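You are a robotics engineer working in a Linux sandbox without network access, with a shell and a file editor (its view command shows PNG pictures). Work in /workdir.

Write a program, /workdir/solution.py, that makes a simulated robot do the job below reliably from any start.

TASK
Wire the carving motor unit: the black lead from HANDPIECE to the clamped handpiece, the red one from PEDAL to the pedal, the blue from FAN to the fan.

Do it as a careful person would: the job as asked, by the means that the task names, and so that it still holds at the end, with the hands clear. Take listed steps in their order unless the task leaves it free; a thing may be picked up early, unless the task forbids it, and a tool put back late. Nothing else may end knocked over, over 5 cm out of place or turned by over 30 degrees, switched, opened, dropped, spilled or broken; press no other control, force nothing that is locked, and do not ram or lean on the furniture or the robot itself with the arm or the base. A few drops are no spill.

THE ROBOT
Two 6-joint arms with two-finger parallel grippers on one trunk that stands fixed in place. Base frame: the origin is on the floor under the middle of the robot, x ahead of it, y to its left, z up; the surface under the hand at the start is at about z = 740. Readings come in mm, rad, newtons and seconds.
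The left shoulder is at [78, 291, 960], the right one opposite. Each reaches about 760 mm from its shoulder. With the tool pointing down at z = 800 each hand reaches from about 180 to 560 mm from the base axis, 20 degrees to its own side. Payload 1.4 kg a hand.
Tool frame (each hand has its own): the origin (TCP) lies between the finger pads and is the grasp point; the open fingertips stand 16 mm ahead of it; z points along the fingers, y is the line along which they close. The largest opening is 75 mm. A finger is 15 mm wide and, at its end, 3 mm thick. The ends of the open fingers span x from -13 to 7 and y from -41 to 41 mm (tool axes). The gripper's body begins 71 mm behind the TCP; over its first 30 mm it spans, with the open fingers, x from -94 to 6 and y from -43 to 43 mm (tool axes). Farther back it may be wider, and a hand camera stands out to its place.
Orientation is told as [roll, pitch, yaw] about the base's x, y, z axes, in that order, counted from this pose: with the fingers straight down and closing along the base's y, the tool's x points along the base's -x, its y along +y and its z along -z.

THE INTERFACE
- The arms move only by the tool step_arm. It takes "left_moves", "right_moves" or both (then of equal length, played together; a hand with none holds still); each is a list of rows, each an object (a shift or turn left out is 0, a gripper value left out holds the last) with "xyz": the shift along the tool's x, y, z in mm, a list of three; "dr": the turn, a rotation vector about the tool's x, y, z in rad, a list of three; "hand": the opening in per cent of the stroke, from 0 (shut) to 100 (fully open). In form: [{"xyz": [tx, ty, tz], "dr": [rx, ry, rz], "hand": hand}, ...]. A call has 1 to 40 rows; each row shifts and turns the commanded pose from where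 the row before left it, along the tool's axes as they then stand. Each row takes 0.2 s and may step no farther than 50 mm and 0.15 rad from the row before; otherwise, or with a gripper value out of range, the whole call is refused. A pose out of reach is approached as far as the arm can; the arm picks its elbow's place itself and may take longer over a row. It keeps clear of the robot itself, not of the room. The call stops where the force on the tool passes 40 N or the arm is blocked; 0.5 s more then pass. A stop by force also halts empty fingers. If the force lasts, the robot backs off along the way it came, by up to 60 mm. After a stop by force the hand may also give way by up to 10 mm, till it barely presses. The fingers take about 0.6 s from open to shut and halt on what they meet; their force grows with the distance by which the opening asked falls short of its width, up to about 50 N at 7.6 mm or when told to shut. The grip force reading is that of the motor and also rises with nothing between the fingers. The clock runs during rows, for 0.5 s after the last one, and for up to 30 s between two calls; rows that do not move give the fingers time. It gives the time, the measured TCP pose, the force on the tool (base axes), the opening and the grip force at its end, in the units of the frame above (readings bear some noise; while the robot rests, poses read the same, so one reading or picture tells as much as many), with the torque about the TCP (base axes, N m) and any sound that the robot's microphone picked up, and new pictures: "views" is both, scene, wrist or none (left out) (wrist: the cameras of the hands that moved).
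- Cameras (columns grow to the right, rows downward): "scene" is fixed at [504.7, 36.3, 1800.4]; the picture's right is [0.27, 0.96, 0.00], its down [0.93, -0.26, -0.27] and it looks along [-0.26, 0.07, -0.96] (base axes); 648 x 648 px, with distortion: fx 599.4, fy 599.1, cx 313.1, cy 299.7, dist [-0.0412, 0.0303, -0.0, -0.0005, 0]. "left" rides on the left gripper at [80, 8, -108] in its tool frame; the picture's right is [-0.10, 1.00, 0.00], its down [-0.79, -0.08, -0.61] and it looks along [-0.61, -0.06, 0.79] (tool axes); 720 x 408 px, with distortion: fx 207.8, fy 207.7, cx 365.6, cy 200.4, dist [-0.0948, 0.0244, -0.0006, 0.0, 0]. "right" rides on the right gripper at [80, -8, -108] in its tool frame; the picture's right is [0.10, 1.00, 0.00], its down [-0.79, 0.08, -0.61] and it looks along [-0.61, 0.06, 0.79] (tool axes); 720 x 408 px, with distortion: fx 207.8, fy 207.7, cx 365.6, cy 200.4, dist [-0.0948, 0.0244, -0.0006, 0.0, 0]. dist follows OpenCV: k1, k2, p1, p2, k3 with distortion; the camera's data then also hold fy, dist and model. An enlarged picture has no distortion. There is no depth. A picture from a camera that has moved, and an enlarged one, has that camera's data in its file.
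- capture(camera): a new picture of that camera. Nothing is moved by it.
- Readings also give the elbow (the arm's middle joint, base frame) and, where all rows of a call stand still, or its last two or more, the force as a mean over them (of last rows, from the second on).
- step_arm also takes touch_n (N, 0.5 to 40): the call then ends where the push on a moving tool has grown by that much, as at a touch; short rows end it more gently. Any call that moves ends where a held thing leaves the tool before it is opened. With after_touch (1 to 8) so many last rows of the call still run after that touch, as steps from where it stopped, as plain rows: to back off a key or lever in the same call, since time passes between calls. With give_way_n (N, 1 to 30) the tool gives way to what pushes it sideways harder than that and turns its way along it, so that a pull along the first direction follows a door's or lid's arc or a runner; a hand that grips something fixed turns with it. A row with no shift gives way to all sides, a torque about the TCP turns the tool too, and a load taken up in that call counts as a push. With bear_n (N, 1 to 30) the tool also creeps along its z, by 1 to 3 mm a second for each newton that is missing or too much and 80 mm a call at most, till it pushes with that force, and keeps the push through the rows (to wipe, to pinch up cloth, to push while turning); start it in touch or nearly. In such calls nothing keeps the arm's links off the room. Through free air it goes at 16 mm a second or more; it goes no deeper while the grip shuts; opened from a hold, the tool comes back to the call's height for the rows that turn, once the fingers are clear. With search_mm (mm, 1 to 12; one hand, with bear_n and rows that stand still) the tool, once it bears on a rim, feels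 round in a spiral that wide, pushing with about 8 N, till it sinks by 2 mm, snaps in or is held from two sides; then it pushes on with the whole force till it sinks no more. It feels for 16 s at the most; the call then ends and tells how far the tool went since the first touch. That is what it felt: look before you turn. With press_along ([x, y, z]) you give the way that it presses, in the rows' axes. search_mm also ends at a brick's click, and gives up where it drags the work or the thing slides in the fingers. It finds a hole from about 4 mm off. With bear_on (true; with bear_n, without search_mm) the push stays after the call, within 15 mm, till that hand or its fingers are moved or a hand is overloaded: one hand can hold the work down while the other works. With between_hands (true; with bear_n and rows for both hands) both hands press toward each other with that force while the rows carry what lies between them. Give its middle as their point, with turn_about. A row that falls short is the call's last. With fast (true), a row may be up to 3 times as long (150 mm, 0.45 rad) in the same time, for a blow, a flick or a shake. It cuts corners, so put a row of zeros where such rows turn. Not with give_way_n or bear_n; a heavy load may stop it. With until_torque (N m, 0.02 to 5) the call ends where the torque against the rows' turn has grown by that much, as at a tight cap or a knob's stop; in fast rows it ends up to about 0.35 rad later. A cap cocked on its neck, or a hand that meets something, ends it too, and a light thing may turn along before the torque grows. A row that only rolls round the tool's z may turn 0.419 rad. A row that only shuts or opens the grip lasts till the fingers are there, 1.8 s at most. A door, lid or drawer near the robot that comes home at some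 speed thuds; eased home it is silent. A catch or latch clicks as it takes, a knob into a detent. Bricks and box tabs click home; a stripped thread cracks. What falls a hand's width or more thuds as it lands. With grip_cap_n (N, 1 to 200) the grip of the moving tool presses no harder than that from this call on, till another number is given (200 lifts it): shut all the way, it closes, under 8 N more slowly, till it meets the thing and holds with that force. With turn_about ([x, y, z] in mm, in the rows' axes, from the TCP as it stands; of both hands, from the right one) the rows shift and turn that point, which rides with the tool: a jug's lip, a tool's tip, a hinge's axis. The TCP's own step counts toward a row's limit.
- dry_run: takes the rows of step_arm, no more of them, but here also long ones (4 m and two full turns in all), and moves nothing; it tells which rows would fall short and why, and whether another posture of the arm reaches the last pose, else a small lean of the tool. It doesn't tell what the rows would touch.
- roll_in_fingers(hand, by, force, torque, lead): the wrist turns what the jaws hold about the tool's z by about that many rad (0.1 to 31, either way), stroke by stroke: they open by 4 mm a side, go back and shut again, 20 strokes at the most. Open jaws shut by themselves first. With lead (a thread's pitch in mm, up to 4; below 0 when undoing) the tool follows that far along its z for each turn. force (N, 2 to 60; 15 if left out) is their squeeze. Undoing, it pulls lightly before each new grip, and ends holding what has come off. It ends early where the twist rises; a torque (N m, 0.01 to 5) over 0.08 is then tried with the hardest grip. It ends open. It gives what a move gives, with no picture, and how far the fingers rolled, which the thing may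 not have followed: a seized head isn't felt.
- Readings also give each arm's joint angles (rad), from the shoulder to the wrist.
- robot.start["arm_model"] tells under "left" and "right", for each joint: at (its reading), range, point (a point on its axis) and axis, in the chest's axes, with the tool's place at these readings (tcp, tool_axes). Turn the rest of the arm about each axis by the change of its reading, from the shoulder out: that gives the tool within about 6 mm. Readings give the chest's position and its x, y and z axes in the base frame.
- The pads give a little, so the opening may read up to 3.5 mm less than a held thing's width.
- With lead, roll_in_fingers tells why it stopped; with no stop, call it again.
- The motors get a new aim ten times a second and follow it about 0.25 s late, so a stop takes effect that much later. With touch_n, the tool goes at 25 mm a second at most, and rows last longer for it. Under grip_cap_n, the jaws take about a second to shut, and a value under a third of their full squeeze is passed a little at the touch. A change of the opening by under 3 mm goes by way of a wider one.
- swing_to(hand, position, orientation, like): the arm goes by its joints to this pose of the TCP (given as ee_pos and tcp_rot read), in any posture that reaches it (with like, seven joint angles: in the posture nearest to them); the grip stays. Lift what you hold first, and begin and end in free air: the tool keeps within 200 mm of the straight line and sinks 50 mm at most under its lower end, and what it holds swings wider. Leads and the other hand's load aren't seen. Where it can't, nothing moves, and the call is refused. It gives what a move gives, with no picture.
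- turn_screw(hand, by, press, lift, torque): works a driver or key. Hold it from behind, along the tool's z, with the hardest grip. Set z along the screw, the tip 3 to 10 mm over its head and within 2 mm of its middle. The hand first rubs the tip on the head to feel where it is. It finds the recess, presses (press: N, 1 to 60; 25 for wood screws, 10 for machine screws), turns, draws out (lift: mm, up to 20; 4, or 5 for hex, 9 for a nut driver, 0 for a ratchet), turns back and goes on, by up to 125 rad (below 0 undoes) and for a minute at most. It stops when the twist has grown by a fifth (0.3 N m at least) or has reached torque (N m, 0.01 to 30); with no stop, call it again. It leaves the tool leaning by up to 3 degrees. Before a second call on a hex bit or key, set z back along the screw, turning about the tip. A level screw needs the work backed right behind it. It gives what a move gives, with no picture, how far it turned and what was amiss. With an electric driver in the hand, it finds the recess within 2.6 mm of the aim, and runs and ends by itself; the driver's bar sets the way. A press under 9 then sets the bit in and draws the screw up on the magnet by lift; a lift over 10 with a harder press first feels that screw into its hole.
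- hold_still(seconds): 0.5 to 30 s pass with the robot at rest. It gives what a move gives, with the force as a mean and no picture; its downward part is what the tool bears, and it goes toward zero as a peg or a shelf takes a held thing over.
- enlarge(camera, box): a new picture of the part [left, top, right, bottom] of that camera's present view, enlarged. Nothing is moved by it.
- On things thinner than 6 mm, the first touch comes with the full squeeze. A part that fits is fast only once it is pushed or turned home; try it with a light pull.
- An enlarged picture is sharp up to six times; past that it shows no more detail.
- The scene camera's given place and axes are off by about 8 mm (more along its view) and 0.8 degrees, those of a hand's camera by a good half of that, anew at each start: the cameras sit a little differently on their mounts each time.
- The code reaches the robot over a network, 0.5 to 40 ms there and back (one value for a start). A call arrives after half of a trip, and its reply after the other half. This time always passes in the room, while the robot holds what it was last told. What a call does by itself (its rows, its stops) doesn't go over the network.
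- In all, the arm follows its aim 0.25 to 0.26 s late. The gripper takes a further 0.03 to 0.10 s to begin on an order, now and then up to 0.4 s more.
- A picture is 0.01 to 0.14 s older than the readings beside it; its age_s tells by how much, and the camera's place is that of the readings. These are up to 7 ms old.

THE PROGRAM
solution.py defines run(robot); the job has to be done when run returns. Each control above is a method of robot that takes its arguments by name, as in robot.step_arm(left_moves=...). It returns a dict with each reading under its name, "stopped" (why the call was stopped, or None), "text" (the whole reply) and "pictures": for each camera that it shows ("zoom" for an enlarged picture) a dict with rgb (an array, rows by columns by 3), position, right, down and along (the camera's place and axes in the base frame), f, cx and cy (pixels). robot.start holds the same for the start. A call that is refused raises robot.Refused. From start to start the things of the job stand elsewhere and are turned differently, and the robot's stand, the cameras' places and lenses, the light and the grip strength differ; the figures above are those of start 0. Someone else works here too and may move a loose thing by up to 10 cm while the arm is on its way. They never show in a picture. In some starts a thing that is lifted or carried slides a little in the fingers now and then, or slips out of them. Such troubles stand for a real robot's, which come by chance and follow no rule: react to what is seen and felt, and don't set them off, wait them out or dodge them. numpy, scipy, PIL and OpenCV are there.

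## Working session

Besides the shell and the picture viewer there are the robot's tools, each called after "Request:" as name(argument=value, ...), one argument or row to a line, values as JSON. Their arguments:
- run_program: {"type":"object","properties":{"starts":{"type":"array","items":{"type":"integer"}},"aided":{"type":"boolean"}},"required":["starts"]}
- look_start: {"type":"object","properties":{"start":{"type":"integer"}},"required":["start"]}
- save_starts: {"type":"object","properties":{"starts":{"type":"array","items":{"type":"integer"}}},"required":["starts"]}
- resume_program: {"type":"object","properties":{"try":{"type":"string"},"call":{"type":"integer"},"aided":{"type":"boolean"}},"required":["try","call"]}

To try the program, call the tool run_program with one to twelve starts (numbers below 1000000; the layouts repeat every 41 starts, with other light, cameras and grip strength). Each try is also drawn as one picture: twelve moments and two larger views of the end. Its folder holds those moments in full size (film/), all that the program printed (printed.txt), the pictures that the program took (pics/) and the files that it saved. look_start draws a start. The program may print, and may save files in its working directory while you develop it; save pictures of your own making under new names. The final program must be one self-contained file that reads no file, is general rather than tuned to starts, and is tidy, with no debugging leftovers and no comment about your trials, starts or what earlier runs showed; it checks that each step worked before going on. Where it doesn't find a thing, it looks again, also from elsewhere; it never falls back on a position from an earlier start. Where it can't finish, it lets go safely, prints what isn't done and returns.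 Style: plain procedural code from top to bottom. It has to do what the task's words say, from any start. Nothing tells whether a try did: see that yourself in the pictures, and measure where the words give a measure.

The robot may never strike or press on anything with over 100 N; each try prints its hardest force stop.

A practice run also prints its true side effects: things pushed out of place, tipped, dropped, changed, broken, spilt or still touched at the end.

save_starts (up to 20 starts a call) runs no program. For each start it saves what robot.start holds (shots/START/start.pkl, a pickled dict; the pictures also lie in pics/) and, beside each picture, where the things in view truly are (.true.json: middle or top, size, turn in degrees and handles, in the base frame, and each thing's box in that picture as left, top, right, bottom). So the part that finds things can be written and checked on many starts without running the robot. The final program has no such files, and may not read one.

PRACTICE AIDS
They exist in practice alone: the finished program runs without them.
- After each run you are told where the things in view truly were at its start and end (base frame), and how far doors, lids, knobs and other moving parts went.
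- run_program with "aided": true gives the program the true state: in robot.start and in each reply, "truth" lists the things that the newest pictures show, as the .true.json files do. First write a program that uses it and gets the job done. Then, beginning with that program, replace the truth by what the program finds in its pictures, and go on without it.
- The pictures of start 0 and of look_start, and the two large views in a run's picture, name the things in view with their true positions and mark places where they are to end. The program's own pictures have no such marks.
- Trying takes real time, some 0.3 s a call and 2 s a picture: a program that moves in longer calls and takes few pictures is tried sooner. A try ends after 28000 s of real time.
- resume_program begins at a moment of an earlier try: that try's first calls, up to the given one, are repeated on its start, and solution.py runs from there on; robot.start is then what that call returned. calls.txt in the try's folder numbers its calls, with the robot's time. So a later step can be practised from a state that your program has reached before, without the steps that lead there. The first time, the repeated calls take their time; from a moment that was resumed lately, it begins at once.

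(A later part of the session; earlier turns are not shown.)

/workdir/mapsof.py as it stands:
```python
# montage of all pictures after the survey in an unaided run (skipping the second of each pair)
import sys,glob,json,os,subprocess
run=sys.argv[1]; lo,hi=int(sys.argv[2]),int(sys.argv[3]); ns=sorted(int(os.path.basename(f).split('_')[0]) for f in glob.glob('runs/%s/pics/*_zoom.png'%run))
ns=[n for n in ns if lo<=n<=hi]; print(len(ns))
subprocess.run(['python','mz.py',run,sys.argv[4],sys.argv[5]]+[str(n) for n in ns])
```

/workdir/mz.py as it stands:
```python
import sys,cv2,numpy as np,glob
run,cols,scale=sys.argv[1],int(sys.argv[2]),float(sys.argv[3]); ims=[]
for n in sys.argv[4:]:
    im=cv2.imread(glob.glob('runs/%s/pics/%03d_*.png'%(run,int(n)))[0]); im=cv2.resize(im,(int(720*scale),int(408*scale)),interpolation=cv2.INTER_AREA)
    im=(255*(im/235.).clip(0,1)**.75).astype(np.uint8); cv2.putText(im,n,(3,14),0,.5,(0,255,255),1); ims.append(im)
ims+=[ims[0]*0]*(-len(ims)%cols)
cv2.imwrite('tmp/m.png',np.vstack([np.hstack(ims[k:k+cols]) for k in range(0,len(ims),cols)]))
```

View /workdir/runs/051_start1098/film.png

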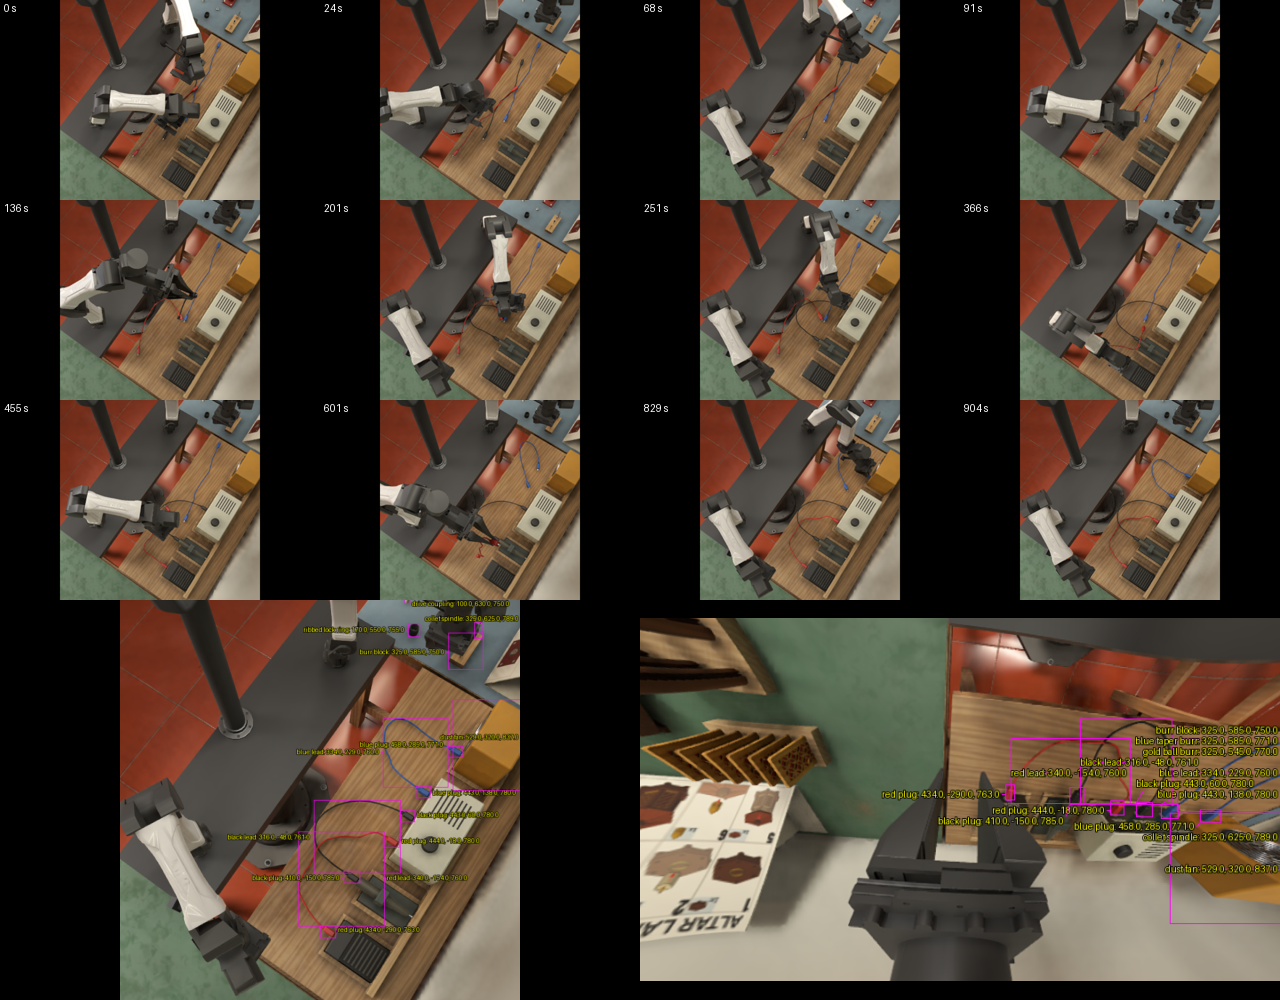

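```bash
cd /workdir && python - <<'P'
import glob,re
for d in sorted(glob.glob('runs/04[89]_start*')+glob.glob('runs/05[01]_start*')):
    L=[l.split() for l in open(d+'/calls.txt')]
    runs=[];n=0;t0=None
    for l in L:
        if l[3] in('step_arm','swing_to'):
            n+=1
            if n==1:t0=l[0]
        else:
            if n>36: runs.append((t0,n))
            n=0
    if runs or len(L)>345: print(d,len(L),runs)
P
python mapsof.py 049_start1020 55 500 8 0.25
```

```text
runs/048_start1003 453 [('81', 41), ('207', 91)]
runs/048_start1007 434 []
runs/048_start1008 393 [('82', 88)]
runs/049_start1020 498 []
runs/050_start1031 352 []
runs/051_start1038 331 [('81', 37)]
runs/051_start1044 458 [('81', 91)]
runs/051_start1048 437 [('261', 99)]
runs/051_start1061 344 [('303', 37)]
runs/051_start1098 425 []
69
```

View /workdir/tmp/m.png

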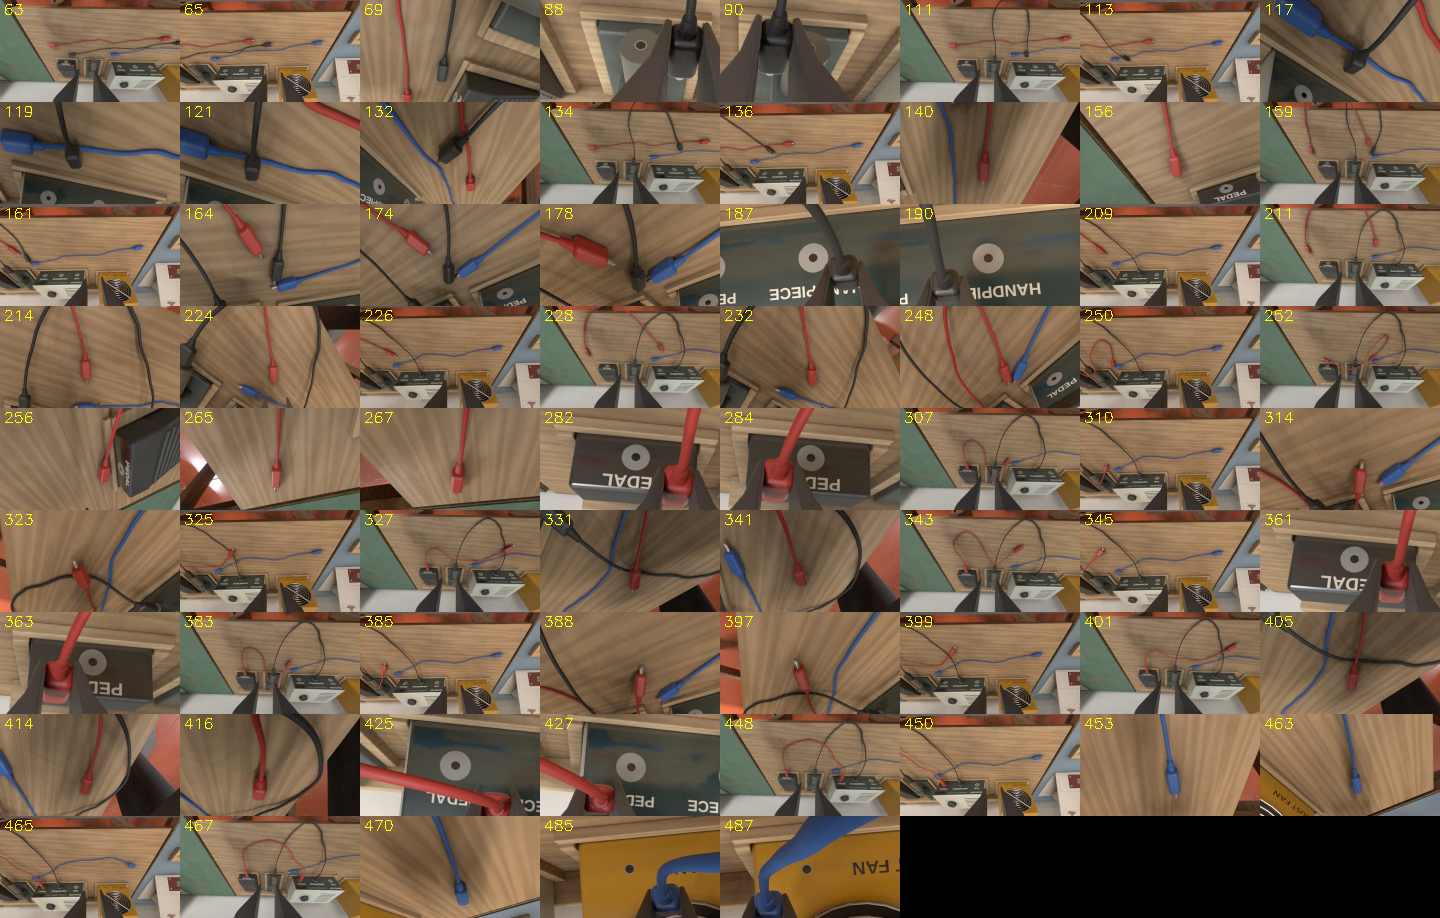

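```bash
cd /workdir && python - <<'P'
import glob,cv2,numpy as np,os
rows=[]
for d,n in (('048_start1003',207),('048_start1008',82),('051_start1044',81),('051_start1048',261)):
    fs=sorted(glob.glob('runs/%s/pics/*_zoom.png'%d)); ns=[int(os.path.basename(f)[:3]) for f in fs]
    k=max(i for i,x in enumerate(ns) if x<n)
    ims=[]
    for i in range(k-2,k+2):
        im=cv2.resize(cv2.imread(fs[i]),(360,204),interpolation=cv2.INTER_AREA); im=(255*(im/235.).clip(0,1)**.7).astype(np.uint8)
        cv2.putText(im,'%s %d'%(d[-4:],ns[i]),(3,14),0,.5,(0,255,255),1); ims.append(im)
    rows.append(np.hstack(ims))
cv2.imwrite('tmp/m.png',np.vstack(rows))
P
```

```text
(no output)
```

View /workdir/tmp/m.png

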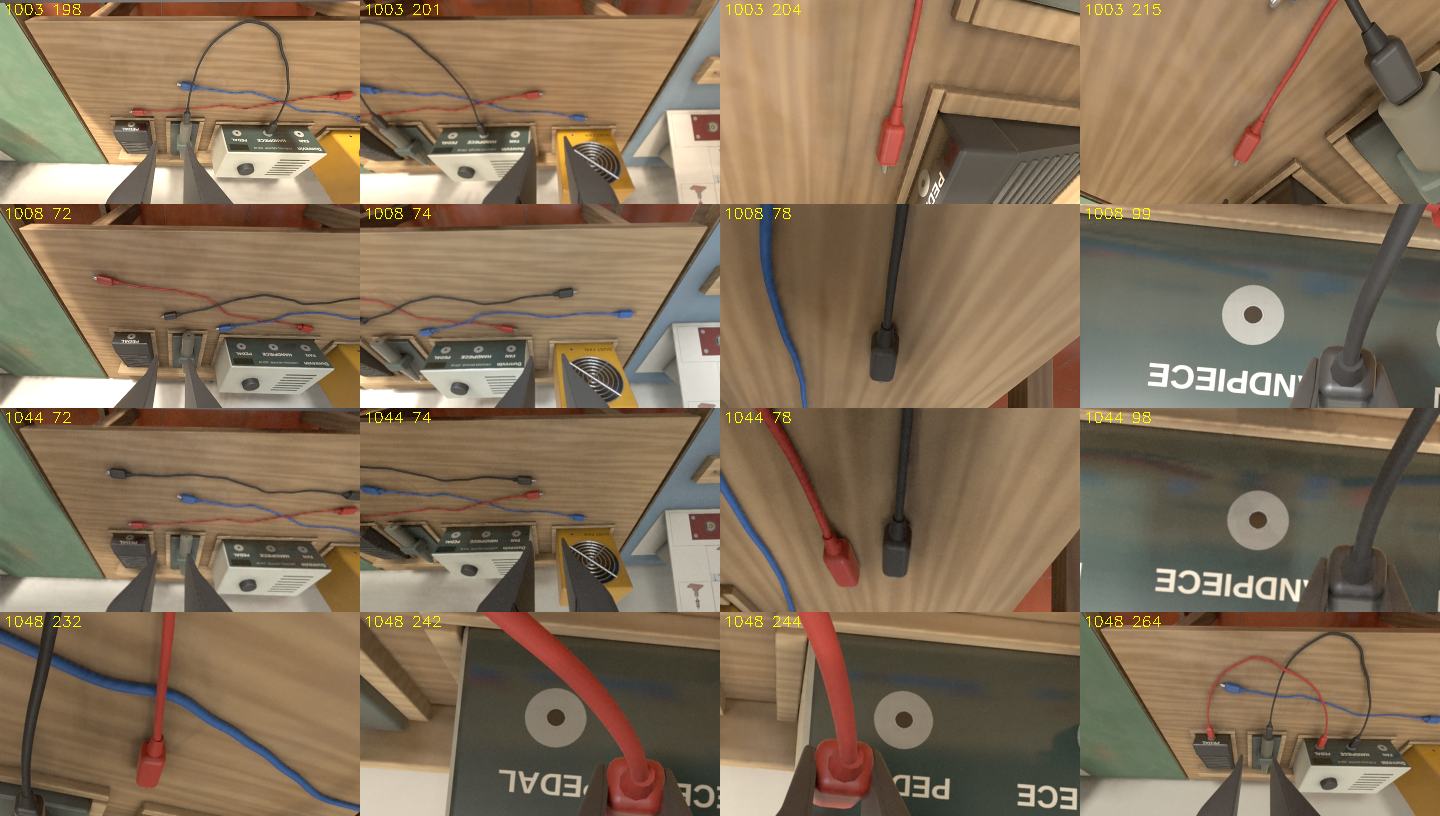

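```bash
cd /workdir && python - <<'P'
import glob,cv2,numpy as np,os
rows=[]
for d in ('048_start1003','048_start1008','051_start1044','051_start1048'):
    fs=sorted(glob.glob('runs/%s/pics/*_zoom.png'%d)); ns=[int(os.path.basename(f)[:3]) for f in fs]
    k=int(np.diff(ns).argmax())
    ims=[]
    for i in range(k-2,k+2):
        im=cv2.resize(cv2.imread(fs[i]),(360,204),interpolation=cv2.INTER_AREA); im=(255*(im/235.).clip(0,1)**.7).astype(np.uint8)
        cv2.putText(im,'%s %d'%(d[-4:],ns[i]),(3,14),0,.5,(0,255,255),1); ims.append(im)
    rows.append(np.hstack(ims))
cv2.imwrite('tmp/m.png',np.vstack(rows))
P
grep -nE "open\(|pickle|truth|imwrite|\.save|debug|TODO|start [0-9]" solution.py; python -m pyflakes solution.py 2>&1 | head -3; cmp solution.py solution_047.py && echo same; grep -n "print(" solution.py
```

```text
python3.13: No module named pyflakes
same
1485:            print("The six sockets were not all found.")
1487:        print("The robot refused a call:", refusal)
1491:            print(f"Not done: the {colour_for(name)} lead is not in the socket {name}.")
1493:        print("Not done: a plug was heard to pop loose, and not to snap in again.")
```

View /workdir/tmp/m.png

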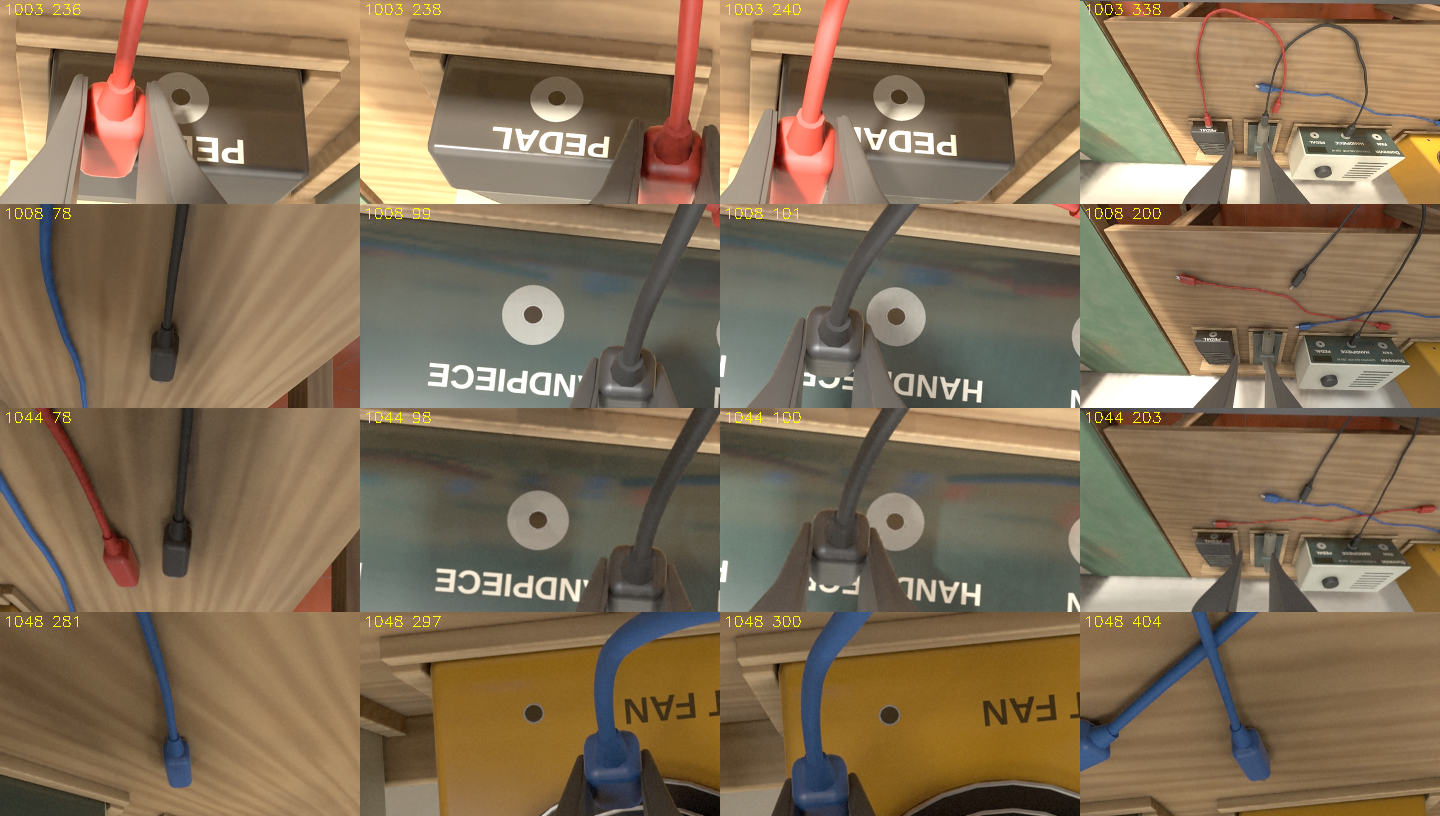

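```bash
cd /workdir && cmp solution.py runs/051_start1106/solution.py && echo "solution.py is the tested version" && python -c "import solution; print(callable(solution.run))" && awk 'length>120' solution.py | wc -l && grep -cE "open\(|pickle|truth|imwrite" solution.py; grep -nE "^(import|from) " solution.py
```

```text
solution.py is the tested version
True
0
0
10:import itertools
12:import cv2
13:import numpy as np
14:from scipy import ndimage
15:from scipy.optimize import least_squares
16:from scipy.spatial import cKDTree
17:from scipy.spatial.transform import Rotation
```

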